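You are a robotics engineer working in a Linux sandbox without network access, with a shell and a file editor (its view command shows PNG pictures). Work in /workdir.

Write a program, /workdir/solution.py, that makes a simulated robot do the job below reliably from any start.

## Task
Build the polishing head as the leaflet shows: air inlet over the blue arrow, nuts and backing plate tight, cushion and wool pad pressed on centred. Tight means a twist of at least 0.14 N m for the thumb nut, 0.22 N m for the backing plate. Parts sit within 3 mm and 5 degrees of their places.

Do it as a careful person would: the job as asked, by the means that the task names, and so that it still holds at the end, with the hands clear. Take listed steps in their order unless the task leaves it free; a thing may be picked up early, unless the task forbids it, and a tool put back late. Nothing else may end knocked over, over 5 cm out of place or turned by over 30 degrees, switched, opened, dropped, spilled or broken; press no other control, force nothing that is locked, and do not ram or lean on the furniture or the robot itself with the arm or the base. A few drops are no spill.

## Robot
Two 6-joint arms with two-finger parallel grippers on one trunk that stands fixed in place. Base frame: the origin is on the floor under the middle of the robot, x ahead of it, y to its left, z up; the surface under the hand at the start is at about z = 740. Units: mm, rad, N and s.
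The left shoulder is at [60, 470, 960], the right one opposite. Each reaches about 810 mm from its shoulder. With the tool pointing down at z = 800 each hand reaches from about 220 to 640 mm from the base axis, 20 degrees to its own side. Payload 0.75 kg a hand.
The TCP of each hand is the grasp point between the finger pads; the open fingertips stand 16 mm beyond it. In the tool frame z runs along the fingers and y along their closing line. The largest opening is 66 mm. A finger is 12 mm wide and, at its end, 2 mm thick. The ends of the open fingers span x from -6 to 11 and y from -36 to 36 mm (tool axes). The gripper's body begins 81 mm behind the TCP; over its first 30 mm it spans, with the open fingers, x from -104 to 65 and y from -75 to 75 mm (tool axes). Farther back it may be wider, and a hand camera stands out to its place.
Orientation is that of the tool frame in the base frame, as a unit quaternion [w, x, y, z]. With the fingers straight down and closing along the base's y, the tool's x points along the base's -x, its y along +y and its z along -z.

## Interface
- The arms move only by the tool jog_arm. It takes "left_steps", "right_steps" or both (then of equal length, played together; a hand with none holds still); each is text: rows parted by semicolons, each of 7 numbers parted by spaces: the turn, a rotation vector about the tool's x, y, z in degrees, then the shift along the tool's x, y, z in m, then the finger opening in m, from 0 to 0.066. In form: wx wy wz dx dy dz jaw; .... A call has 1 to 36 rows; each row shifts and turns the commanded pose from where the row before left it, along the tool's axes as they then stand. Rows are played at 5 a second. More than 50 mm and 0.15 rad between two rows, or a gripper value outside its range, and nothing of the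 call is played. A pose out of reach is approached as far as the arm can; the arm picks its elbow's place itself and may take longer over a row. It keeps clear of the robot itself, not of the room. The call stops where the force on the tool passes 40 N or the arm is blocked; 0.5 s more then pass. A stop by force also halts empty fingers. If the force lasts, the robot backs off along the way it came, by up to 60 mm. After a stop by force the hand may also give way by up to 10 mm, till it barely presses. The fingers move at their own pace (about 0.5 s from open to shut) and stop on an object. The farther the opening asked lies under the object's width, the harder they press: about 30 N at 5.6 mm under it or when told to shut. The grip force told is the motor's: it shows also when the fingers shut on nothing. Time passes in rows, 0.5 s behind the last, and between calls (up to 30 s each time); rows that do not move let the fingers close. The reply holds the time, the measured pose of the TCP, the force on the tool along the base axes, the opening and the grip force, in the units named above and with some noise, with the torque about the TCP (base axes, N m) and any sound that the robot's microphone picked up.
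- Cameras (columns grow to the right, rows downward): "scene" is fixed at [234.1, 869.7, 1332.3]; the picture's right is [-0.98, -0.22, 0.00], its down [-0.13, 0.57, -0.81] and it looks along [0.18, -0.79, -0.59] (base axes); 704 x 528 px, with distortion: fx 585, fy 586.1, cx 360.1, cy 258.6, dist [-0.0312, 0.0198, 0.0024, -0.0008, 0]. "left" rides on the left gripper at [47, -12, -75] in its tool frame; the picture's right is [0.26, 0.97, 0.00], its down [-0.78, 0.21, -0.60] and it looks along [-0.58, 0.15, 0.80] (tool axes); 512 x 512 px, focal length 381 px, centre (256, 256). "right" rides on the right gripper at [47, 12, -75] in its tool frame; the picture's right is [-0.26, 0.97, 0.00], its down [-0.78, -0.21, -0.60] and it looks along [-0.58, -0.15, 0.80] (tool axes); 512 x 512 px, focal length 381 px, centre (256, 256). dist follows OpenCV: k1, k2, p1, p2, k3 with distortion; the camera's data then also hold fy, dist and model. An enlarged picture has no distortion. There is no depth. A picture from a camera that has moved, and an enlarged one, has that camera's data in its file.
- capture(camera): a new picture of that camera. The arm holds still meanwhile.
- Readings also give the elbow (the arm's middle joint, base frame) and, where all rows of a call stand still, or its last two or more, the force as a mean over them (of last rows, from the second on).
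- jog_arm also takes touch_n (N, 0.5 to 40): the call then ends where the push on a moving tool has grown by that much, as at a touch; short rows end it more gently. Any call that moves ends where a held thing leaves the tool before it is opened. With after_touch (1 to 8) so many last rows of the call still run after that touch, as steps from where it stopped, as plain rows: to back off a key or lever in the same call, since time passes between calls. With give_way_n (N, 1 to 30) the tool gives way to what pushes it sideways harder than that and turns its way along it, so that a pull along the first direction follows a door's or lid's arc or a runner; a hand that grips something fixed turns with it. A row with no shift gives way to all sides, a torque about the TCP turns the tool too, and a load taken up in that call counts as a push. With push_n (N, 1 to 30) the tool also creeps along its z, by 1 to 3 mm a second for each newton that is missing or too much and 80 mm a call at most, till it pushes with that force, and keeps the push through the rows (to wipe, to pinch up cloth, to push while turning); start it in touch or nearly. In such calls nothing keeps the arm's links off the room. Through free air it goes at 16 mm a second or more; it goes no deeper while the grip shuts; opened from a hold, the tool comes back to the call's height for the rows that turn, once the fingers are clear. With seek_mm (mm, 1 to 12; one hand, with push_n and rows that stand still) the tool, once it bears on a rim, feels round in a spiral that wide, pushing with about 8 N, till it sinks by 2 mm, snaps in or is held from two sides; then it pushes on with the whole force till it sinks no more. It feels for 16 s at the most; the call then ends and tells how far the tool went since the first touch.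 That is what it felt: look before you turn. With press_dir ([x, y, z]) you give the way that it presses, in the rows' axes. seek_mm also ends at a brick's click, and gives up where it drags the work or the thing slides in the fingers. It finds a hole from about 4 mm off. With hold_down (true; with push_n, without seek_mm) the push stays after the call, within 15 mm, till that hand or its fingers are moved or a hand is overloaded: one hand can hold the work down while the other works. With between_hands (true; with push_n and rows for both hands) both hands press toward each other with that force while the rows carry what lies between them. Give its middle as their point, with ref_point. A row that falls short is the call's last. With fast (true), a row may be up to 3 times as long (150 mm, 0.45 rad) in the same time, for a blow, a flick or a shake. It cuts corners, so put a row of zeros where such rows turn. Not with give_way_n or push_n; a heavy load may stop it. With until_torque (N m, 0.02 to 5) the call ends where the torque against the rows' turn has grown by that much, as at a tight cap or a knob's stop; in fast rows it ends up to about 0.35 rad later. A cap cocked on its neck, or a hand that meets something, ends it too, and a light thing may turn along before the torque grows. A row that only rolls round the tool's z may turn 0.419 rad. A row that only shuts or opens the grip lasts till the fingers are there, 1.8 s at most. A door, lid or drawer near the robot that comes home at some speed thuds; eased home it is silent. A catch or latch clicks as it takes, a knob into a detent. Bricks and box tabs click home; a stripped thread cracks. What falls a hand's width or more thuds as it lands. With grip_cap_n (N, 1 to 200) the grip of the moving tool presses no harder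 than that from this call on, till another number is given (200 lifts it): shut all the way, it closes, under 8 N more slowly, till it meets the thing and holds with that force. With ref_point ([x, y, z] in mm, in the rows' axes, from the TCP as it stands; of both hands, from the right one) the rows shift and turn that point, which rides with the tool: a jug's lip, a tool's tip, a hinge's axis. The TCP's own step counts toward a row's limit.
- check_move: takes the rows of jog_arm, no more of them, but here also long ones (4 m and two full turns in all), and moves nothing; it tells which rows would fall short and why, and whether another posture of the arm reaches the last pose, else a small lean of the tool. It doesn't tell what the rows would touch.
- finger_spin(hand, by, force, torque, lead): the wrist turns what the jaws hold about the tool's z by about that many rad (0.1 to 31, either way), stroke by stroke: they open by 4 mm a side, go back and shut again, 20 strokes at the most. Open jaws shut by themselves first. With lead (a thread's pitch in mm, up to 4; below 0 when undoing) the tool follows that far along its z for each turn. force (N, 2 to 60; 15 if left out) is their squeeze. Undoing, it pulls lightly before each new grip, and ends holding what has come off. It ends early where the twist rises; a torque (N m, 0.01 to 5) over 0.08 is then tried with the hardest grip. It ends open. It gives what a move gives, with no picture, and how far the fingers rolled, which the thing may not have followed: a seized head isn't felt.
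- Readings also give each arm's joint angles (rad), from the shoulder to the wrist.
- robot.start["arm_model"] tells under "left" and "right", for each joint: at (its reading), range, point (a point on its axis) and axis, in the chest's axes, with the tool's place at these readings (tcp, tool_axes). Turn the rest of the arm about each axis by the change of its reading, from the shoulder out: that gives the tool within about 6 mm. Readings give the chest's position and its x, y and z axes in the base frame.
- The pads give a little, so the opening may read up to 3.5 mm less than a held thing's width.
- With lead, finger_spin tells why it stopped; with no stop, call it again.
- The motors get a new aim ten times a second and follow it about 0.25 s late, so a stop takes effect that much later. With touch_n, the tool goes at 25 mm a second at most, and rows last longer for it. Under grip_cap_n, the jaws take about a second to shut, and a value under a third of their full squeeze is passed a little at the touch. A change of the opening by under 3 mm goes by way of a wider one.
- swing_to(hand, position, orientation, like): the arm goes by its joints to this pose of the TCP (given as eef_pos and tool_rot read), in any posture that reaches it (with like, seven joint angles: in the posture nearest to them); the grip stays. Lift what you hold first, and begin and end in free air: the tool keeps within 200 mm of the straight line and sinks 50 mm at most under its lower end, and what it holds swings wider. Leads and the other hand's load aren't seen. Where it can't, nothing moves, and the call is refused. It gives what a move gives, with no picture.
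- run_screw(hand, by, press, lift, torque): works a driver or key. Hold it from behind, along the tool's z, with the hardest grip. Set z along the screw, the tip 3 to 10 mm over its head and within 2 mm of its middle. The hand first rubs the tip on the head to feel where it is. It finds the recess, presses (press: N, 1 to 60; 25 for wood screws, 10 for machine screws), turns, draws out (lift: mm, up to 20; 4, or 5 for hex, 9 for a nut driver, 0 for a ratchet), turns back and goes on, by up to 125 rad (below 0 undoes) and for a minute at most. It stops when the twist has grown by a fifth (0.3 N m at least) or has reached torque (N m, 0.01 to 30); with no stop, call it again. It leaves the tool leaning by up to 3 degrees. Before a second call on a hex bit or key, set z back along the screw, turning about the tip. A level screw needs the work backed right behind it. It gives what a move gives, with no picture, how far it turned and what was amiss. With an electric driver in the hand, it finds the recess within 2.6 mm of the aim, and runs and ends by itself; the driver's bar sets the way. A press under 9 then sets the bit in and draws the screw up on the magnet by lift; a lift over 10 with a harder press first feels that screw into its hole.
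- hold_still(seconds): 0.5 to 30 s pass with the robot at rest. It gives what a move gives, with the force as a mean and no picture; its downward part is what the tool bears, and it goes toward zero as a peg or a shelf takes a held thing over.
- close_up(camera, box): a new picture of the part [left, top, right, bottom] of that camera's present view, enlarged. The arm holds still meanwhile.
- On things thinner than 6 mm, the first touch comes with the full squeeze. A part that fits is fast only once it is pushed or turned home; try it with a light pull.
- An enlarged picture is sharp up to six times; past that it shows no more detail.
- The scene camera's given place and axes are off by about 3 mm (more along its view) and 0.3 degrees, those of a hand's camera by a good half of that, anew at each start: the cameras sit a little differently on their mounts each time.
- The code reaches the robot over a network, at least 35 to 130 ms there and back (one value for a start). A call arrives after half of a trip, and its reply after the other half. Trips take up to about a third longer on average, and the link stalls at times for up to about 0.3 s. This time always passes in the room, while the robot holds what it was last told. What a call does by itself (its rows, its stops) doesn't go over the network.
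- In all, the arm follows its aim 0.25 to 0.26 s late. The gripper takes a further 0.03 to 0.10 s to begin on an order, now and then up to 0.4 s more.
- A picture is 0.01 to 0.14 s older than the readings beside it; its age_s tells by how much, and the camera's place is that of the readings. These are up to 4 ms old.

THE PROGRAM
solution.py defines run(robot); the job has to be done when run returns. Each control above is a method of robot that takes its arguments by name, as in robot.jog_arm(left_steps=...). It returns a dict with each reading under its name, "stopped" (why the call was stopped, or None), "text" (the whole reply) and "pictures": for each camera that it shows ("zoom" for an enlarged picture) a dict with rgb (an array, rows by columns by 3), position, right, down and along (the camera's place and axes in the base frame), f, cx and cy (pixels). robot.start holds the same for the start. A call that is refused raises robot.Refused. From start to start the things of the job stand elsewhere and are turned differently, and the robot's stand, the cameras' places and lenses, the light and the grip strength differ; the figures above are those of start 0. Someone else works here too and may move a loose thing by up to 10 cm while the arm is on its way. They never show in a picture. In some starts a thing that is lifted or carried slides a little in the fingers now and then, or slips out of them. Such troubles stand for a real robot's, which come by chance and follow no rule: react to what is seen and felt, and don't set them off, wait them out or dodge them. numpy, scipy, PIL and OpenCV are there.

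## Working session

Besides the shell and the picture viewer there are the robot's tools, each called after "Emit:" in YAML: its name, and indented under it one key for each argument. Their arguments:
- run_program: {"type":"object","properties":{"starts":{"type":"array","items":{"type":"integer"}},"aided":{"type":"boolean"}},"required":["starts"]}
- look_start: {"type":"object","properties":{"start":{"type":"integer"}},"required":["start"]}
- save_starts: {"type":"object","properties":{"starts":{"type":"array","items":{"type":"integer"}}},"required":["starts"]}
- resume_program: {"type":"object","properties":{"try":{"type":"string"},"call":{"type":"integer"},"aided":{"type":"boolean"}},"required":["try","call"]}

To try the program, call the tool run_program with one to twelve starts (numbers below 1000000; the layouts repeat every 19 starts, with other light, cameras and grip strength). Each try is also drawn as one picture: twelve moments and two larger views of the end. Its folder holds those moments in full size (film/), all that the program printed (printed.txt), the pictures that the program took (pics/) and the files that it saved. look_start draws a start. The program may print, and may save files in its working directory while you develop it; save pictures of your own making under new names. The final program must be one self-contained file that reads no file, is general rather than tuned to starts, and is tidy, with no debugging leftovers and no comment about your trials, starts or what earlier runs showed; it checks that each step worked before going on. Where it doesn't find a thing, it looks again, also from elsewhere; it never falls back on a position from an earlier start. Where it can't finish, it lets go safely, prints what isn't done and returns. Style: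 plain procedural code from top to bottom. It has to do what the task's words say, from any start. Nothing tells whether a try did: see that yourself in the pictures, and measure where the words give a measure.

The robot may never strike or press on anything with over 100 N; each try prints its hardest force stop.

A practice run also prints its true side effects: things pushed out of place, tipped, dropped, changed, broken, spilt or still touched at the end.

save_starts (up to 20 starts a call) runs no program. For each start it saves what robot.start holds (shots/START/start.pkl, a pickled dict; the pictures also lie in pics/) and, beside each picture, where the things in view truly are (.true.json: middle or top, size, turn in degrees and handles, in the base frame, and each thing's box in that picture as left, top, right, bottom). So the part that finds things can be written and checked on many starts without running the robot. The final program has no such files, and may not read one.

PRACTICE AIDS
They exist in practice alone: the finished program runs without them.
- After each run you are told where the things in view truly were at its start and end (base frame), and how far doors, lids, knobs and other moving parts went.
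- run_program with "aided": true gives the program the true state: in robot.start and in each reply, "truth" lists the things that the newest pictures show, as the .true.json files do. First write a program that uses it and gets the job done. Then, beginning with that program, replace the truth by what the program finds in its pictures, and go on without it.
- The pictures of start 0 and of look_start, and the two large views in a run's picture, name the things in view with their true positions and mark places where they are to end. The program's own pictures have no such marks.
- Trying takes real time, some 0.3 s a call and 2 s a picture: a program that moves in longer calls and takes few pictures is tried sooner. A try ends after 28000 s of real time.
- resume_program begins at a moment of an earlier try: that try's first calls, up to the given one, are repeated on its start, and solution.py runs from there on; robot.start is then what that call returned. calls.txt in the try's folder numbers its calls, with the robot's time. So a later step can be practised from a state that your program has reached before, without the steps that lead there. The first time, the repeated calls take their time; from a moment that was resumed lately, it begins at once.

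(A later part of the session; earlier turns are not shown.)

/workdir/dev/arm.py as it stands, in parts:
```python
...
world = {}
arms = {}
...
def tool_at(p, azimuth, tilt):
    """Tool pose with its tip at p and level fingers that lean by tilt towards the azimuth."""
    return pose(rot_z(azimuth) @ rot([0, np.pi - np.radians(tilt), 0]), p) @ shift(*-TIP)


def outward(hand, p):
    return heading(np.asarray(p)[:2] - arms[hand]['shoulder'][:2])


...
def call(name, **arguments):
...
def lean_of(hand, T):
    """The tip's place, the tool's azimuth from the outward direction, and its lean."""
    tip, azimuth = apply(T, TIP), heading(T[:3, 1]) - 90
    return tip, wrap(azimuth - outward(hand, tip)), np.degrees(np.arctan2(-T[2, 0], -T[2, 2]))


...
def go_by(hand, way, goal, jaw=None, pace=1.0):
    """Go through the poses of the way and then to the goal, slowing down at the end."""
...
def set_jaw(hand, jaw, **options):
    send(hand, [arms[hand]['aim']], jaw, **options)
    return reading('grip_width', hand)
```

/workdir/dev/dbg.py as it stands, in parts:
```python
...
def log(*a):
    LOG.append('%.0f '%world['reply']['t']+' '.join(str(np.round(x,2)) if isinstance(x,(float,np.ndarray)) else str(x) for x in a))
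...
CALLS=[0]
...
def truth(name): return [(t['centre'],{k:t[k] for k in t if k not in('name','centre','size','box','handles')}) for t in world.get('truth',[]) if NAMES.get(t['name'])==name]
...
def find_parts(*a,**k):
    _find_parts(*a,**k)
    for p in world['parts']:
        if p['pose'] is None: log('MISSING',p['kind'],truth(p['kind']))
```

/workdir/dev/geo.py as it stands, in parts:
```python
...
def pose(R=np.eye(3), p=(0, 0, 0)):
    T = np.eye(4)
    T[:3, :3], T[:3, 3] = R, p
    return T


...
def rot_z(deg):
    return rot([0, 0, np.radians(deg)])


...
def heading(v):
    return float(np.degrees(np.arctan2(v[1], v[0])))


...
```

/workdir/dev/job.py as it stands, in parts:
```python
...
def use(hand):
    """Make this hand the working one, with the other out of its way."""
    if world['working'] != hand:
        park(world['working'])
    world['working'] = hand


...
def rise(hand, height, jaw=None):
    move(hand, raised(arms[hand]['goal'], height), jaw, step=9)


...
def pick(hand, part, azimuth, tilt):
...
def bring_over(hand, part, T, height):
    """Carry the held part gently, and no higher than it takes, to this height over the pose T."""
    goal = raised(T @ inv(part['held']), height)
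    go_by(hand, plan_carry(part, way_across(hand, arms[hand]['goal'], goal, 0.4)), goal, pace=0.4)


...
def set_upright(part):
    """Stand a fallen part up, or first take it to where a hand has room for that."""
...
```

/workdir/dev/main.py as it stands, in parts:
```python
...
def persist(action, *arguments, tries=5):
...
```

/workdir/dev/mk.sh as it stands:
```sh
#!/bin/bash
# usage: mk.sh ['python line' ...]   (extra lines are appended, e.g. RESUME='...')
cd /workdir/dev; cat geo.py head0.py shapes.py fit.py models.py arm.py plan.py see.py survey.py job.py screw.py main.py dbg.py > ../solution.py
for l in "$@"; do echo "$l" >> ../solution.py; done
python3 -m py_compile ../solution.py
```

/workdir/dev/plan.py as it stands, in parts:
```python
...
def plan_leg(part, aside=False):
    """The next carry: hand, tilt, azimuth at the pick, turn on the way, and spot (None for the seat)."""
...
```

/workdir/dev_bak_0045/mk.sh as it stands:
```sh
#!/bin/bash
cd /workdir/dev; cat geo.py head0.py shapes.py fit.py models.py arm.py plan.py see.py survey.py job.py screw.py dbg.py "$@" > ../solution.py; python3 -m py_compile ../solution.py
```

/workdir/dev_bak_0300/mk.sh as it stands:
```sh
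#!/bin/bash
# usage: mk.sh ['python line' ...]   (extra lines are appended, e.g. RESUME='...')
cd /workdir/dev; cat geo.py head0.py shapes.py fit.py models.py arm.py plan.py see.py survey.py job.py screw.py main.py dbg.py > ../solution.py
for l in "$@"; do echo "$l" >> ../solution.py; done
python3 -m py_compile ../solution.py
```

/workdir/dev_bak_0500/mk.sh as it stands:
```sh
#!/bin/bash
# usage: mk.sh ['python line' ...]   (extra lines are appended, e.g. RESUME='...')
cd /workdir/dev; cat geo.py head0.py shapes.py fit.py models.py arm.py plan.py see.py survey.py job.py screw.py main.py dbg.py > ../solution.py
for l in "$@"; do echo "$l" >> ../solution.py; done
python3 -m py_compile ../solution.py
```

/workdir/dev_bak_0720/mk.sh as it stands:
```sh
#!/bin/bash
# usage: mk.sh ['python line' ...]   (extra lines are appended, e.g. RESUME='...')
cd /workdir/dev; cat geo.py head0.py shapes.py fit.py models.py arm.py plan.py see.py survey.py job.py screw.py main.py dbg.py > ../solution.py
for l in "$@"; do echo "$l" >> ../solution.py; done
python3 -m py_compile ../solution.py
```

```bash
cd /workdir/dev; cat survey.py screw.py main.py dbg.py x2.py
```

```text
# ---------------------------------------------------------------- finding things

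# Kind: colour, least and most area seen (mm2), height of its middle, yaw after which it looks much the same.
LOOKS = {
    'flange': ('grey', 5000, 18000, 17, 90), 'motor': ('olive', 600, 5000, 35, 0),
    'clamp': ('blue', 2000, 8000, 7, 120), 'nut': ('yellow', 110, 900, 9, 0),
    'guard': ('yellow', 950, 5500, 9, 0), 'plate': ('black', 1100, 5000, 24, 0),
    'cushion': ('red', 600, 4500, 8, 0), 'pad': ('cream', 1200, 5500, 11, 0)}
BLUE_MARKS = {'flange': (FLANGE_TOP, 28, 52), 'motor': (31, 22, 48)}  # height, least and most radius
VIEWS = ((500, 70, -12), (330, 30, -12), (420, 430, -12), (660, 330, -5))  # x, y to the hand's side, tilt
CELLS = np.stack(np.meshgrid(np.arange(600, 900, 10.0), np.arange(-700, 700, 10.0)), axis=-1)


def colour_masks(pic):
    """Sort the pixels by their colour against that of the table."""
    r, g, b = cv2.split(np.log(cv2.GaussianBlur(pic['rgb'].astype(np.float32), (0, 0), 1.0) + 3))
    brown = (np.abs(r - g - 0.21) < 0.1) & (np.abs(b - g + 0.22) < 0.13)
    red, blue, light = [c - np.median(c[brown]) if brown.any() else c for c in (r - g, b - g, g)]
    pale = (red < -0.075) & (red > -0.35) & (blue > -0.2)
    return {'table': (np.abs(red) < 0.075) & (np.abs(blue) < 0.14), 'yellow': blue < -0.35,
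            'red': red > 0.3, 'blue': (red < -0.5) & (blue > 0.4),
            'cream': pale & (blue < 0.125) & (light > 0.2), 'olive': pale & (blue < 0.125) & (light < 0.2),
            'grey': pale & (blue > 0.125) & (light > 0.1), 'black': pale & (blue > 0.125) & (light < 0.1)}


def patches(pic, masks, camera, kind):
    """Places of the patches on the table that have this kind's colour and size."""
    colour, least, most, height, _ = LOOKS[kind]
    mask = cv2.morphologyEx(masks[colour].astype(np.uint8), cv2.MORPH_OPEN, np.ones((2, 2)))
    mask = cv2.morphologyEx(mask, cv2.MORPH_CLOSE, np.ones((5, 5)))
    count, labels, stats, middles = cv2.connectedComponentsWithStats(mask)
    places = []
    for k in range(1, count):
        ray = camera[:3, :3] @ np.r_[(middles[k] + 0.5 - [pic['cx'], pic['cy']]) / pic['f'], 1]
        depth = (world['flange'][2, 3] + height - camera[2, 3]) / min(ray[2], -0.01)
        area = stats[k, cv2.CC_STAT_AREA] * (depth / pic['f']) ** 2 / max(-ray[2], 0.01)
        if least < area < most and unit(ray)[2] < -0.55:
            distance = cv2.distanceTransform((labels != k).astype(np.uint8), cv2.DIST_L2, 3) * depth / pic['f']
            if masks['table'][(distance > 15) & (distance < 45)].mean() > 0.25:
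                places.append(camera[:3, 3] + depth * ray - height * UP)
    return places


def blue_heading(seen, kind):
    """The heading, from the thing's axis, of the blue arrow or inlet in the picture; None if it doesn't show."""
    pic, camera, (height, near, far) = seen['pic'], seen['camera'], BLUE_MARKS[kind]
    rgb = pic['rgb'].astype(float)
    rows, columns = np.nonzero(rgb[..., 2] > 1.6 * rgb[..., 0] + 10)
    rays = np.c_[columns + 0.5 - pic['cx'], rows + 0.5 - pic['cy'], np.full(len(rows), pic['f'])] @ camera[:3, :3].T
    scale = (seen['pose'][2, 3] + height - camera[2, 3]) / np.minimum(rays[:, 2], -1)
    out = (camera[:3, 3] + scale[:, None] * rays - seen['pose'][:3, 3])[:, :2]
    on = np.abs(np.linalg.norm(out, axis=1) - (near + far) / 2) < (far - near) / 2
    if (scale[on] ** 2).sum() < 45 or norm(unit(out[on]).mean(axis=0)) < 0.95:
        return None
    return heading(out[on].mean(axis=0))


def match(hand, kind, place):
    """How well, and in which pose, a close-up shows a thing of this kind near the place."""
    sigma, others = ([50, 50, 50, 8, 8, 360], []) if kind == 'flange' else ([15, 15, 2, 0.5, 0.5, 360], scenery(None))
    if kind in LOOKS:
        period, reach = LOOKS[kind][4], 25 if kind in BLUE_MARKS else 10
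    else:
        period, reach = KINDS[kind]['turn'], 5 + KINDS[kind]['solids'][0][2] / 2
    seen = look(hand, alone(kind), shift(*place), sigma, reach, others,
                [(0, 0, 0, 0, 0, yaw) for yaw in range(0, max(period, 1), 5)])
    if kind in BLUE_MARKS and seen['score'] > 0.3:
        mark = blue_heading(seen, kind)
        log('mark', mark)
        if mark is None:
            return min(seen['score'], 0.4), seen['pose']
        T = seen['pose'] @ pose(rot_z(mark + 180 * (kind == 'flange') - heading(seen['pose'][:3, 0])))
        seen = look(hand, alone(kind), T, sigma, 5, others, [(0, 0, 0, 0, 0, yaw) for yaw in range(-9, 10, 3)])
    log('identify', kind, place, seen['score'], heading(seen['pose'][:3, 0]))
    return seen['score'], upright(seen['pose'], place[2])


def identify(hand, kinds, place):
    """Which of the kinds is near the place, and its pose; that is None where the close-ups leave a doubt."""
    best, kind, T = 0, kinds[0], None
    for other in kinds:
        score, A = match(hand, other, place)
        if score > best + 0.03:
            best, kind, T = score, other, A
    world['doubts'] = [other for other in world['doubts'] if norm(place - other) > 30]
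    if 0.3 < best <= 0.5:
        world['doubts'].append(place)
    return (kind, T) if best > 0.5 else (kinds[0], None)


def view(hand, p, turn, tilt):
    use(hand)
    travel(hand, within_reach(hand, view_pose(hand, p, outward(hand, p) + turn, tilt, 420), 575), TABLE + 280, 66)
    pic = picture(hand)
    return hand, pic, colour_masks(pic)


def views():
    """One view of the table after another, then of the doubtful places; later rounds look from other sides."""
    for turn in (0, 50, -50):
        world['doubts'] = []
        for hand in sorted(HANDS, key=lambda hand: hand != world['working']):
            for x, y, tilt in VIEWS:
                yield view(hand, np.array([x, arms[hand]['side'] * y, TABLE]), turn, tilt)
        for p in world['doubts'][:3]:
            yield view('left' if p[1] > 0 else 'right', p, turn, -15)


def find_flange():
    for hand, pic, masks in views():
        for place in patches(pic, masks, camera_pose(hand), 'flange'):
            T = identify(hand, ['flange'], place)[1]
            if T is not None:
                world['flange'] = T
                return
    raise Trouble('the mounting flange was not found')


def note_bare_table(hand, pic, masks):
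    """Remember where the table is seen; what covers it widely counts as rising towards the back."""
    P = apply(inv(camera_pose(hand)), np.dstack([CELLS, np.full(CELLS.shape[:2], world['flange'][2, 3])]))
    world['bare'] |= cv2.remap(masks['table'].astype(np.uint8), pixels(pic, P).astype(np.float32), None,
                               cv2.INTER_NEAREST) > 0
    covered = 1 - cv2.morphologyEx(world['bare'].astype(np.uint8), cv2.MORPH_OPEN, np.ones((4, 4)))
    covered = cv2.morphologyEx(covered, cv2.MORPH_OPEN, np.ones((13, 13)), borderValue=0)
    solids = np.dstack([CELLS, 24 * covered, TABLE + 10 + 14 * covered.cumsum(axis=1).clip(0, 20)])[::3, ::3]
    world['furniture'] = solids[solids[..., 2] > 0]


def find_parts(least_views=1, fallen=()):
    """Find all loose parts anew; those named may have fallen over."""
    loose = [part for part in world['parts'] if not part['seated']]
    for part in loose:
        part.update(kind=part['name'], pose=None)
    for count, (hand, pic, masks) in enumerate(views(), 1):
        note_bare_table(hand, pic, masks)
        for name in dict.fromkeys(part['name'] for part in loose):
            kinds = [name] + [(name, tilt) for tilt in FALLS.get(name, {}).get('tilts', ())
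                              if name in fallen and not (name in CLINGING and tilt == 180)]
            for place in patches(pic, masks, camera_pose(hand), name):
                missing = [part for part in loose if part['name'] == name and part['pose'] is None]
                known = [part['pose'][:2, 3] for part in loose if part['name'] == name and part['pose'] is not None]
                if missing and all(norm(p - place[:2]) > 16 for p in known):
                    missing[0]['kind'], missing[0]['pose'] = identify(hand, kinds, place)
        if count >= least_views and all(part['pose'] is not None for part in loose):
            return

# ---------------------------------------------------------------- screwing
# The fingers swing round the part's upright axis, so the tool may lean where
# the arm can't reach it from straight above. A post holds what the swings need.
# free: turns that are made in long strokes; step: degrees between readings of the twist
# after them; twist: the reading that counts as tight, with room for the wrist's friction.

THREADS = {'nut': dict(pitch=1.0, free=5.4, step=10, twist=0.24), 'plate': dict(pitch=1.25, free=3.3, step=7, twist=0.34)}


def swing(post, azimuth, jaw, drop=0.0):
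    n = int(abs(azimuth - post['azimuth']) / (7 - post['tilt'] / 10)) + 1
    follow(post['hand'], [grasp_pose(post['kind'], post['place'] - k * drop * UP,
                                     post['azimuth'] + k * (azimuth - post['azimuth']), post['tilt'], 4.5)
                          for k in np.linspace(0, 1, n + 1)[1:]], jaw)
    post.update(azimuth=azimuth, place=post['place'] - drop * UP)


def take_post(part):
    """Bring the open fingers round a part on its thread."""
    hand, tilt, end, start = part['strokes'] = part['strokes'] or plan_strokes(part)
    kind = part['kind']
    log('POST', kind, hand, tilt, end, start)
    use(hand)
    travel(hand, raised(grasp_pose(kind, part['pose'][:3, 3], start, tilt, 4.5), 22), safe_height(), KINDS[kind]['width'] + 6)
    T, error = see_seated(hand, part)
    reach_down(hand, grasp_pose(kind, T[:3, 3], start, tilt, 4.5))
    return dict(hand=hand, kind=kind, tilt=tilt, start=start, end=end, azimuth=start, place=T[:3, 3], high=error[2])


def turn(post, part, degrees):
    """Turn the part on clockwise; tells the twist that the wrist then feels."""
    hand, kind = post['hand'], post['kind']
    drop = degrees / 360 * THREADS[kind]['pitch']
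    swing(post, post['azimuth'] - degrees, 0, drop)
    if not grips(hand, kind):
        raise Trouble('the fingers slipped off the ' + kind)
    part.update(turns=part['turns'] + degrees / 360, seat=raised(part['seat'], -drop), pose=raised(part['pose'], -drop))
    twist = -np.dot(reading('torque', hand), read_pose(hand)[:3, 2]) / np.cos(np.radians(post['tilt']))
    log('  turn', part['turns'], post['azimuth'], 'w', reading('grip_width', hand), 'T', twist, miss(hand), reading('force', hand), near_truth(part))
    return twist


def bear_down(post):
    """Grip the part and lean on it lightly, so that it isn't lifted off before its thread has caught."""
    post['sunk'] = 3 + max(0, miss(post['hand'])[2])
    swing(post, post['azimuth'], 0, post['sunk'])


def swing_back(post):
    swing(post, post['start'], KINDS[post['kind']]['width'] + 6, -post.pop('sunk', 0))
    check_heading(post['hand'])
    settle(post['hand'], side=1.5, height=1.5, turn=2, tries=3)


def run_down(part):
    """Turn the part on in long strokes till it is nearly home."""
    mount(part)
    post, thread = take_post(part), THREADS[part['kind']]
    while part['turns'] < thread['free'] - 0.05:
        if post['azimuth'] != post['start']:
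            swing_back(post)
        if part['turns'] < 1:
            bear_down(post)
        part['idle'].append(turn(post, part, min(post['start'] - post['end'], 360 * (thread['free'] - part['turns']))))
    let_go(post['hand'], part)


def tighten(part):
    """Turn the part on in short steps till the twist is high twice, or the grip can give no more:
    then the part prises the fingers apart or rolls along them."""
    post, thread = take_post(part), THREADS[part['kind']]
    hand, idle, most = post['hand'], np.clip(np.median(part['idle']), -0.1, 0.05), thread['twist']
    twists, widths, places, slips, slipping = [0], [], [], 0, False
    for _ in range(800 // thread['step']):
        if slipping or post['azimuth'] - thread['step'] < post['end']:
            swing_back(post)
            widths, places = [], []
        twists.append(turn(post, part, thread['step']) - idle)
        widths.append(reading('grip_width', hand))
        places.append(miss(hand)[:2])
        slipping = widths[-1] > min(widths) + 0.5 or norm(places[-1] - places[-3:][0]) > 2
        slips += slipping
        spent = slipping and (max(twists[-2:]) > 0.8 * most or slips > 2 and max(twists) > 0.65 * most)
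        if spent or min(twists[-1], max(twists[-4:-1])) > most or twists[-1] > most + 0.08:
            log('TIGHT', part['kind'], 'idle', idle, 'turns', part['turns'], np.array(twists[-6:]), slipping, slips)
            return let_go(hand, part)
    raise Trouble('the %s does not get tight' % part['kind'])

# ---------------------------------------------------------------- the job

def survey():
    """Find the work, learn how each arm's readings are off, and find the parts."""
    find_flange()
    for hand in sorted(HANDS, key=lambda hand: hand != world['working']):
        calibrate(hand)
    find_parts(len(HANDS) * len(VIEWS))


def persist(action, *arguments, tries=5):
    for left in reversed(range(tries)):
        try:
            return action(*arguments)
        except Trouble as trouble:
            print('Setback:', trouble)
            log('TROUBLE', trouble)
            back_off()
            if not left:
                raise


def run(robot):
    set_up(robot)
    for name in FALLS:
        for tilt in FALLS[name]['tilts']:
            add_fallen_kind(name, tilt)
    parts = [dict(name=kind, kind=kind, seat=seat, pose=None, held=None, seated=False, fell=False, turns=0, strokes=None, idle=[])
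             for kind, seat in SEATS]
    world.update(parts=parts, handled=set(), working='right', flange=shift(0, 0, TABLE), furniture=np.zeros((0, 4)),
                 bare=np.zeros(CELLS.shape[:2], bool))
    motor, clamp, *nuts, guard, plate, cushion, pad = parts
    steps = [('ready the %s hand' % hand, wake, hand) for hand in HANDS] + [('find the parts', survey), ('make room', make_room)]
    steps += [('put on the ' + part['kind'], mount, part) for part in (motor, clamp, *nuts)]
    steps += [('run a nut down', run_down, nut) for nut in nuts]
    steps += [('tighten a nut', tighten, nut) for nut in 2 * nuts[::-1]]
    steps += [('put on the guard', mount, guard), ('put on the plate', mount, plate),
              ('run the plate down', run_down, plate), ('tighten the plate', tighten, plate),
              ('press on the cushion', mount, cushion), ('press on the pad', mount, pad)]
    steps = resumed(robot, steps)
    try:
        while steps:
            checkpoint(steps)
            persist(*steps[0][1:])
            steps.pop(0)
        print('The polishing head is built.')
    except Trouble as trouble:
        print('Gave up, as %s. Not done: %s.' % (trouble, ', '.join(dict.fromkeys(step[0] for step in steps))))
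    try:
        final_snap()
        park(world['working'])
    except Trouble as trouble:
        print('The hand is not parked:', trouble)

# ---- dev only
import time,traceback,sys
RECORD=[]
NAMES={'air motor':'motor','clamp flange':'clamp','thumb nut':'nut','splash guard':'guard','backing plate':'plate','foam cushion':'cushion','small wool pad':'pad'}
FITS=[0]; LOG=[]; SAVE=[True]; RESUME=None; STOP_AT=None
def truth_pose(t):
    p=np.array([*t['centre'][:2],740.]); a=0
    if t['name']=='air motor': a=t['yaw']-90; p-=rot_z(a)@[8.5,0,0]
    if t['name']=='clamp flange': a=t['yaw']+90; p-=rot_z(a)@[10,0,0]
    return pose(rot_z(a),p)
def note_fit(pic,group,fit,prior,blockers):
    FITS[0]+=1; T=fit['pose']; d=untwist(inv(prior)@T)
    LOG.append('     fit %d call %d %.2f n%d %s'%(FITS[0],CALLS[0],fit['score'],fit['count'],d))
    kinds=lambda g:[(next((k for k in SHAPES if SHAPES[k] is s),'hand'),A) for s,A in g]
    RECORD.append(dict(n=FITS[0],group=kinds(group),blockers=kinds(blockers),prior=prior,fit=fit['pose'],score=fit['score'],jaw=reading('grip_width',world['working']),camera=camera_pose(world['working']),flange=world['flange'],truth=world.get('truth'),by=sys._getframe(2).f_code.co_name))
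    if SAVE[0]:
        im=(255*(pic['rgb'][:,:,::-1]/255.)**.7).astype(np.uint8).copy()
        P,D=edge_samples(group,T); ok=in_view(pic,group,T,P,blockers)
        for p in pixels(pic,apply(T,P[ok])): cv2.circle(im,(int(p[0]*16),int(p[1]*16)),14,(0,255,0),-1,cv2.LINE_AA,4)
        cv2.putText(im,'%d %.2f n%d'%(FITS[0],fit['score'],fit['count']),(4,500),0,.6,(0,255,255),2)
        cv2.imwrite('fit%03d.jpg'%FITS[0],im,[cv2.IMWRITE_JPEG_QUALITY,80])
def log(*a):
    LOG.append('%.0f '%world['reply']['t']+' '.join(str(np.round(x,2)) if isinstance(x,(float,np.ndarray)) else str(x) for x in a))
def dump():
    pickle.dump(RECORD,open('fits.pkl','wb'))
    open('log.txt','w').write('\n'.join(LOG)+'\n')
def checkpoint(steps):
    pickle.dump((arms,{k:v for k,v in world.items() if k not in('robot','reply','lenses')},{c:{k:(v if k!='rgb' else v.shape) for k,v in p.items() if k not in('features','oriented')} for c,p in world['lenses'].items()},len(steps),CALLS[0]),open('ck_%02d.pkl'%len(steps),'wb'))
    log('STEP',len(steps),steps[0][0],'calls',CALLS[0],'cpu %.0f'%time.process_time())
    if STOP_AT==len(steps): raise Trouble('dev stop')
def resumed(robot,steps):
    if not RESUME: return steps
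    a,w,l,n,CALLS[0]=pickle.load(open(RESUME,'rb')); arms.update(a); mine=world['parts']
    for p,q in zip(mine,w.pop('parts')): p.update(q)
    for p in l.values(): p['rgb']=np.zeros(p['rgb'],np.uint8)
    world.update(w); world.setdefault('handled',set()); world.update(robot=robot,reply=robot.start,lenses=l)
    return steps[-n:]
_set_up=set_up
def set_up(robot):
    if RESUME: world.update(robot=robot,reply=robot.start)
    else: _set_up(robot)
CALLS=[0]
_call=call
def call(name,**a):
    r=_call(name,**a); CALLS[0]+=1
    if r.get('stopped'): log('STOPPED',name,r['stopped'][:75],'|',reading('grip_width',world['working']),apply(tool_pose(world['working']),TIP))
    for line in r['text'].split('\n'):
        if name=='jog_arm' and not line.startswith(('left_','right_','chest','t:','stopped')): log('SOUND',line)
    if 'truth' in r: world['truth']=r['truth']
    return r
def truth(name): return [(t['centre'],{k:t[k] for k in t if k not in('name','centre','size','box','handles')}) for t in world.get('truth',[]) if NAMES.get(t['name'])==name]
def snap(name,p,half=90):
    lens=world['lenses']['scene']; C=inv(picture_pose(lens))
    z=enlarged('scene',apply(C,[np.array(p)+[x,y,z] for x in(-half,half) for y in(-half,half) for z in(0,2*half)]))
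    cv2.imwrite('snap_%s.jpg'%name,(255*(z['rgb'][:,:,::-1]/255.)**.7).astype(np.uint8))
def final_snap():
    park(world['working']); snap('end',world['flange'][:3,3],70)
def near_truth(part):
    p=(world['flange']@part['seat'])[:2,3]
    return [(t[0],t[1].get('yaw'),t[1].get('tilt')) for t in truth(part['name']) if norm(np.array(t[0][:2])-p)<25]
_run=run
def run(robot):
    try: _run(robot)
    except Exception: LOG.append(traceback.format_exc()); raise
    finally: dump()
_find_parts=find_parts
def find_parts(*a,**k):
    _find_parts(*a,**k)
    for p in world['parts']:
        if p['pose'] is None: log('MISSING',p['kind'],truth(p['kind']))
def run_down(part): pass
def tighten(part): pass
SEATS[-2:]=[(k,raised(T,4.9)) for k,T in SEATS[-2:]]
```

```bash
cd /workdir/dev; cat job.py
```

```text
# ---------------------------------------------------------------- picking and placing

GRIP = shift(*TIP) @ shift(0, 0, -4)  # where the fingers hold a part, in the tool frame


def safe_height():
    """Height of the fingertips at which they pass over all parts."""
    return obstacles()[:, 3].max() + 25


def park(hand):
    side = arms[hand]['side']
    travel(hand, tool_at([270, side * 620, world['chest'][2] + 40], side * 35, 0), world['chest'][2], 66)


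def use(hand):
    """Make this hand the working one, with the other out of its way."""
    if world['working'] != hand:
        park(world['working'])
    world['working'] = hand


def scenery(without):
    parts = [part for part in world['parts'] if part is not without and part['pose'] is not None]
    return [(SHAPES['flange'], world['flange'])] + shapes_of(parts, np.eye(4))


def built(without):
    """The mounting flange and the parts on it, as a group."""
    return alone('flange') + [(SHAPES[part['kind']], part['seat']) for part in world['parts']
                              if part['seated'] and part is not without]


def grips(hand, kind):
    return arms[hand]['jaw'] == 0 and abs(reading('grip_width', hand) + 1.3 - KINDS[kind]['width']) < 3


def step_to(hand, T, point):
    trim(hand, point, miss(hand, point) * [1, 1, 0.5, 1, 1, 1])
    follow(hand, [T])


def rise(hand, height, jaw=None):
    move(hand, raised(arms[hand]['goal'], height), jaw, step=9)


def reach_down(hand, goal):
    """Take the open fingers down round a part; they must not land on anything."""
    for T in between(arms[hand]['goal'], goal, 4):
        step_to(hand, T, TIP)
        log('   reach', miss(hand), reading('force', hand))
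        if miss(hand)[2] < -9 or miss(hand)[2] < -1.5 and reading('force', hand)[2] > 7:
            if T[2, 3] - miss(hand)[2] > goal[2, 3] + 5:
                raise Trouble('the fingers landed on something')
            ease_off(hand)
            return rise(hand, 1)


def see_work(hand, part, T):
    """Where the mounting flange is, seen past the part at T."""
    for reach in (4, 15):
        seen = look(hand, built(part), world['flange'], [reach, reach, 3, 0.4, 0.4, reach / 6], reach,
                    [(SHAPES[part['kind']], T)])
        if seen['score'] > 0.4:
            return seen['pose']
    raise Trouble('the work is not where it was')


def see_held(hand, part):
    """Find how the part lies in the fingers; it may have slid or turned between them."""
    kind = part['kind']
    group = [(SHAPES[kind], inv(GRIP) @ part['held'])]
    slides = [(0, 0, z, 0, pitch, 0) for z in (0, 4, 8) for pitch in range(-20, 21, 5)]
    for sigma, reach, trials, least in (([2, 2, 2, 3, 3, 3], 3, [(0,) * 6], 0.55), ([8, 2, 8, 3, 15, 4], 8, slides, 0.4)):
        if not grips(hand, kind):
            raise Trouble('the %s is not in the fingers' % part['name'])
        seen = look(hand, group, tool_pose(hand) @ GRIP, sigma, reach, trials=trials)
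        if seen['score'] > least:
            part['held'] = inv(tool_pose(hand)) @ seen['pose'] @ group[0][1]
            log('held', kind, seen['score'], reading('grip_width', hand), untwist(inv(tool_pose(hand) @ GRIP) @ seen['pose']))
            return
    raise Trouble('the %s lies badly in the fingers' % part['name'])


def see_seated(hand, part):
    """The pose of a part on the work, and how far that is from its seat (mm and degrees)."""
    W = see_work(hand, part, world['flange'] @ part['seat'])
    seen = look(hand, alone(part['kind']), W @ part['seat'], [3, 3, 5, 3, 3, 3], 5, [(s, W @ A) for s, A in built(part)])
    error = untwist(inv(W @ part['seat']) @ seen['pose'])
    log('seated', part['kind'], seen['score'], error, near_truth(part))
    if seen['score'] < 0.4:
        if part['turns'] < 1.5:
            part.update(seated=False, pose=None, turns=0)
        raise Trouble('the %s is not on its seat' % part['kind'])
    return seen['pose'], error


def draw_in(hand, part):
    """At arm's length the shoulder can't raise the motor, so first draw it in just over the table."""
    way = plan_drawing_in(hand, part)
    log('draw in', way[-1:])
    if len(way):
        follow(hand, [shift(*step) @ arms[hand]['goal'] for step in way])
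        part['pose'] = shift(*way[-1]) @ part['pose']


def pick(hand, part, azimuth, tilt):
    kind = part['kind']
    above = over_tips(kind)
    travel(hand, raised(grasp_pose(kind, part['pose'][:3, 3], azimuth, tilt), above + 20), safe_height(), opening(kind))
    seen = look(hand, alone(kind), part['pose'], [10, 10, 1.5, 0.3, 0.3, 3], 10, scenery(part),
                [(0, 0, z, 0, 0, 0) for z in (-4, -2, 0, 2, 4)])
    log('pick', kind, seen['score'], untwist(inv(part['pose']) @ seen['pose']))
    if seen['score'] < 0.45 or np.abs(seen['pose'][:3, 3] - part['pose'][:3, 3]).max() > 8:
        part['pose'] = None
        raise Trouble('the %s is not where it was' % part['name'])
    part['pose'] = seen['pose']
    grasp = grasp_pose(kind, part['pose'][:3, 3], azimuth, tilt)
    move(hand, raised(grasp, above + 6), step=10)
    settle(hand, side=1.5, height=3, turn=1.5, tries=4)
    reach_down(hand, grasp)
    settle(hand, side=1.2, height=1.2, turn=1.2, tries=4)
    log('grasp', miss(hand))
    set_jaw(hand, 0)
    log('width', reading('grip_width', hand), reading('gripper_force', hand), miss(hand))
    if not grips(hand, kind):
        raise Trouble('the fingers missed the ' + part['name'])
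    part['held'] = inv(tool_pose(hand)) @ part['pose']
    rise(hand, 25)
    if part['name'] == 'motor':
        draw_in(hand, part)
    see_held(hand, part)


def set_down(hand, part, T, entry, push, floor=-10):
    """Lower the held part towards the pose T until it bears or is floor mm over it; tells how far over T it is."""
    point, goal, forces = part['held'][:3, 3], T @ inv(part['held']), []
    height = entry + 12
    move(hand, raised(goal, height), step=10)
    while height > -6 - push:
        error = miss(hand, point)
        gap = height - error[2] - entry
        height -= 0.5 if 0 < gap < 3.5 and norm(error[:2]) > 0.6 else 1.5 if gap < 8 else 3
        step_to(hand, raised(goal, height), point)
        forces.append(reading('force', hand)[2])
        log('   low', height, miss(hand, point), reading('force', hand))
        if height - miss(hand, point)[2] < floor or len(forces) > 3 and forces[-1] > np.median(forces[1:8]) + push:
            break
    log('rest', part['kind'], height - miss(hand, point)[2])
    return height - miss(hand, point)[2]


def ease_off(hand):
    """Stop pressing, and stay where the tool has come to rest."""
    arms[hand]['trim'] *= 0.5
    rise(hand, -miss(hand)[2])


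def let_go(hand, part):
    """Open the fingers a little and lift them clear of the part."""
    part['held'] = None
    set_jaw(hand, KINDS[part['kind']]['width'] + 8)
    log('open', miss(hand), reading('force', hand))
    arms[hand]['trim'] = np.zeros(6)
    rise(hand, over_tips(part['kind']) + 14 + max(0, -miss(hand)[2]))


def press_on(hand, part):
    """Press on the middle of a part with the shut fingertips till it takes; more would peel off what is under it."""
    _, turn, tilt = lean_of(hand, arms[hand]['goal'])
    top = apply(part['pose'], [0, 0, KINDS[part['kind']]['height']])
    goal, forces = tool_at(top, outward(hand, top) + turn, tilt), []
    move(hand, raised(goal, 14), 0, step=10)
    settle(hand, side=1.5, height=3, turn=2, tries=4)
    for height in np.r_[12:4:-2, 4:-20:-1]:
        step_to(hand, raised(goal, height), TIP)
        forces.append(reading('force', hand)[2])
        log('   press', height, miss(hand), reading('force', hand))
        if 'snap' in world['heard'] or len(forces) > 3 and forces[-1] > np.median(forces[1:5]) + 14:
            break
    arms[hand]['trim'] *= 0.5
    rise(hand, 25 - miss(hand)[2])


def bring_over(hand, part, T, height):
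    """Carry the held part gently, and no higher than it takes, to this height over the pose T."""
    goal = raised(T @ inv(part['held']), height)
    go_by(hand, plan_carry(part, way_across(hand, arms[hand]['goal'], goal, 0.4)), goal, pace=0.4)


def put_on_table(hand, part, T):
    bring_over(hand, part, T, 25)
    see_held(hand, part)
    set_down(hand, part, T, 0, 4)
    ease_off(hand)
    part['pose'] = T
    let_go(hand, part)


def put_on_work(hand, part):
    """Line the held part up with its seat by eye, and lower it; where it catches, try a little aside."""
    kind, entry = part['kind'], KINDS[part['kind']]['entry']
    clings = kind in CLINGING
    bring_over(hand, part, world['flange'] @ part['seat'], entry + 20)
    for aside in [(0, 0), (0, 0), *ring(0.9, 4)]:
        see_held(hand, part)
        W = see_work(hand, part, tool_pose(hand) @ part['held'])
        world['heard'] = ''
        rest = set_down(hand, part, shift(*aside, 0) @ W @ part['seat'], entry, 6, 4.5 if clings else -10)
        if clings:
            break
        ease_off(hand)
        if rest < entry - 3.5:
            break
        rise(hand, entry + 20 - rest)
    else:
        raise Trouble('the %s does not go on' % kind)
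    let_go(hand, part)
    part['pose'] = None
    part['pose'], error = see_seated(hand, part)
    if norm(error[:2]) > (2.2 if clings else 3.5) or abs(error[2]) > 3.5 or norm(error[3:]) > 4.5:
        raise Trouble('the %s sits badly' % kind)
    if clings and 'snap' not in world['heard']:
        press_on(hand, part)
    if clings and world['heard'].rfind('snap') <= world['heard'].rfind('pop'):
        if part['fell']:
            part['kind'] = (kind, 180)
        raise Trouble('the %s does not cling' % kind)
    part.update(pose=world['flange'] @ part['seat'], seated=True)


def swing_upright(hand, part):
    """Grip a fallen part at a slant, swing the hand over, and set the part down or let it drop the last bit."""
    (name, tilt), leans = part['kind'], KINDS[part['kind']]['leans']
    pick(hand, part, heading(part['pose'][:3, 0]), leans[0])
    swing = leans[0] - leans[1]
    T = (part['pose'] @ shift(0, 0, rest_height(name, tilt - swing)) @ pose(rot([0, np.radians(swing), 0]))
         @ shift(0, 0, -rest_height(name, tilt)))
    lowest = apply(T @ inv(part['held']), np.concatenate(hand_corners(66)[2:]))[:, 2].min()
    floor = max(part['pose'][2, 3] + 10 - lowest, -10)
    goal = raised(T @ inv(part['held']), max(floor, 0) + 30)
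    rise(hand, 20)
    go_by(hand, way_across(hand, arms[hand]['goal'], goal, 0.4), goal, pace=0.4)
    see_held(hand, part)
    set_down(hand, part, raised(T, max(floor, 0)), 0, 4, min(floor, 0))
    ease_off(hand)
    let_go(hand, part)
    part['pose'] = None


def set_upright(part):
    """Stand a fallen part up, or first take it to where a hand has room for that."""
    plan = plan_righting(part)
    log('RIGHT', part['kind'], plan)
    use(plan['hand'])
    if plan['spot'] is None:
        part['pose'] = pose(rot_z(plan['yaw']), part['pose'][:3, 3])
        return swing_upright(plan['hand'], part)
    pick(plan['hand'], part, plan['azimuth'], plan['tilt'])
    put_on_table(plan['hand'], part, pose(rot_z(plan['yaw']), plan['spot']))


def carry(part, aside=False):
    """Take a part one leg further: to its seat, or to the table where it needs another grip or the other hand."""
    if part['pose'] is None:
        find_parts(fallen=world['handled'])
    if part['pose'] is None:
        part['pose'] = world['flange'] @ part['seat']  # it may have dropped onto the work; the pick looks first
    world['handled'].add(part['name'])
    if part['kind'] != part['name']:
        return set_upright(part)
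    leg, period = plan_leg(part, aside), KINDS[part['kind']]['turn']
    log('LEG', part['kind'], leg)
    use(leg['hand'])
    pick(leg['hand'], part, leg['azimuth'], leg['tilt'])
    yaw = heading(part['pose'][:3, 0]) + leg['turn']
    if leg['spot'] is not None:
        return put_on_table(leg['hand'], part, pose(rot_z(yaw), leg['spot']))
    turn = yaw - heading((world['flange'] @ part['seat'])[:3, 0])
    part['seat'] = part['seat'] @ pose(rot_z(period * round(turn / period) if period else turn))
    put_on_work(leg['hand'], part)


def make_room():
    """Move the parts that the head would shut in to where they are easy to reach."""
    for k, part in enumerate(world['parts']):
        if k and part['pose'] is not None and gets_shut_in(part, world['parts'][:k]):
            carry(part, aside=True)


def mount(part):
    for _ in range(9):
        if part['seated']:
            return
        carry(part)
    raise Trouble('no way was found to carry the ' + part['name'])


def put_back(hand, part):
    """Set a held part down where it was picked up, however it lies in the fingers."""
    T = upright(part['pose'], part['pose'][2, 3])
    bring_over(hand, part, T, 35)
    set_down(hand, part, T, 18, 4)
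    ease_off(hand)


def back_off():
    """After a failed step: put back what the hand still holds, and take the hand up."""
    hand = world['working']
    for _ in range(4):
        try:
            call('hold_still', seconds=1.0)
            for part in world['parts']:
                if part['held'] is not None:
                    if arms[hand]['jaw'] == 0 and reading('grip_width', hand) > 3:
                        put_back(hand, part)
                    part.update(held=None, pose=None, fell=True)
            if arms[hand]['jaw'] == 0 and reading('grip_width', hand) > 3:
                set_jaw(hand, min(66, reading('grip_width', hand) + 9))
            return rise(hand, max(0, safe_height() - apply(tool_pose(hand), TIP)[2]))
        except Trouble as trouble:
            print('While backing off:', trouble)
```

```bash
cd /workdir/dev; cat > x5.py <<'EOF'
STOP_AT=20
def make_room():
    rng=np.random.default_rng(int(abs(arms['right']['error'][0])*1e6))
    P=world['parts']
    def drop(part):
        if part['pose'] is None: find_parts(fallen=world['handled'])
        if part['pose'] is None or part['kind']!=part['name']: return False
        leg=plan_leg(part,True); hand=leg['hand']; use(hand); pick(hand,part,leg['azimuth'],leg['tilt'])
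        world['handled'].add(part['name'])
        T=pose(rot_z(heading(part['pose'][:3,0])+leg['turn']),leg['spot'])
        h=rng.uniform(70,120); bring_over(hand,part,T,h)
        tip,turn,tilt=lean_of(hand,arms[hand]['goal'])
        new=tilt+rng.uniform(25,55) if tilt<15 else tilt-rng.uniform(25,50)
        go_by(hand,[],tool_at(tip,outward(hand,tip)+turn,new),pace=0.4)
        set_jaw(hand,66); part.update(held=None,pose=None,fell=True)
        call('hold_still',seconds=2.0); call('capture',camera='scene')
        log('DROPPED',part['name'],'h',h,'tilt',new-tilt,leg['spot'],truth(part['name']))
        rise(hand,40)
        return True
    def right(part):
        for _ in range(5):
            if part['pose'] is None:
                find_parts(fallen=world['handled']); call('capture',camera='scene')
                log('FOUND',part['kind'],None if part['pose'] is None else (part['pose'][:3,3].round(),round(heading(part['pose'][:3,0]))),truth(part['name']))
            if part['pose'] is None: return log('RESULT lost',part['name'])
            if part['kind']==part['name']: return log('RESULT upright',part['name'],truth(part['name']))
            set_upright(part)
        log('RESULT not upright',part['name'])
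    for k in (0,2,5,6,3,7,8,1):
        part=P[k]; log('TEST',part['name'],'calls',CALLS[0])
        try:
            if persist(drop,part,tries=2): persist(right,part,tries=3)
        except Trouble as t: log('RESULT trouble',part['name'],t)
        if part['pose'] is None: P.remove(part) if False else part.update(seated=True)
EOF
./mk.sh "$(cat x5.py)"
```

```text
(no output)
```

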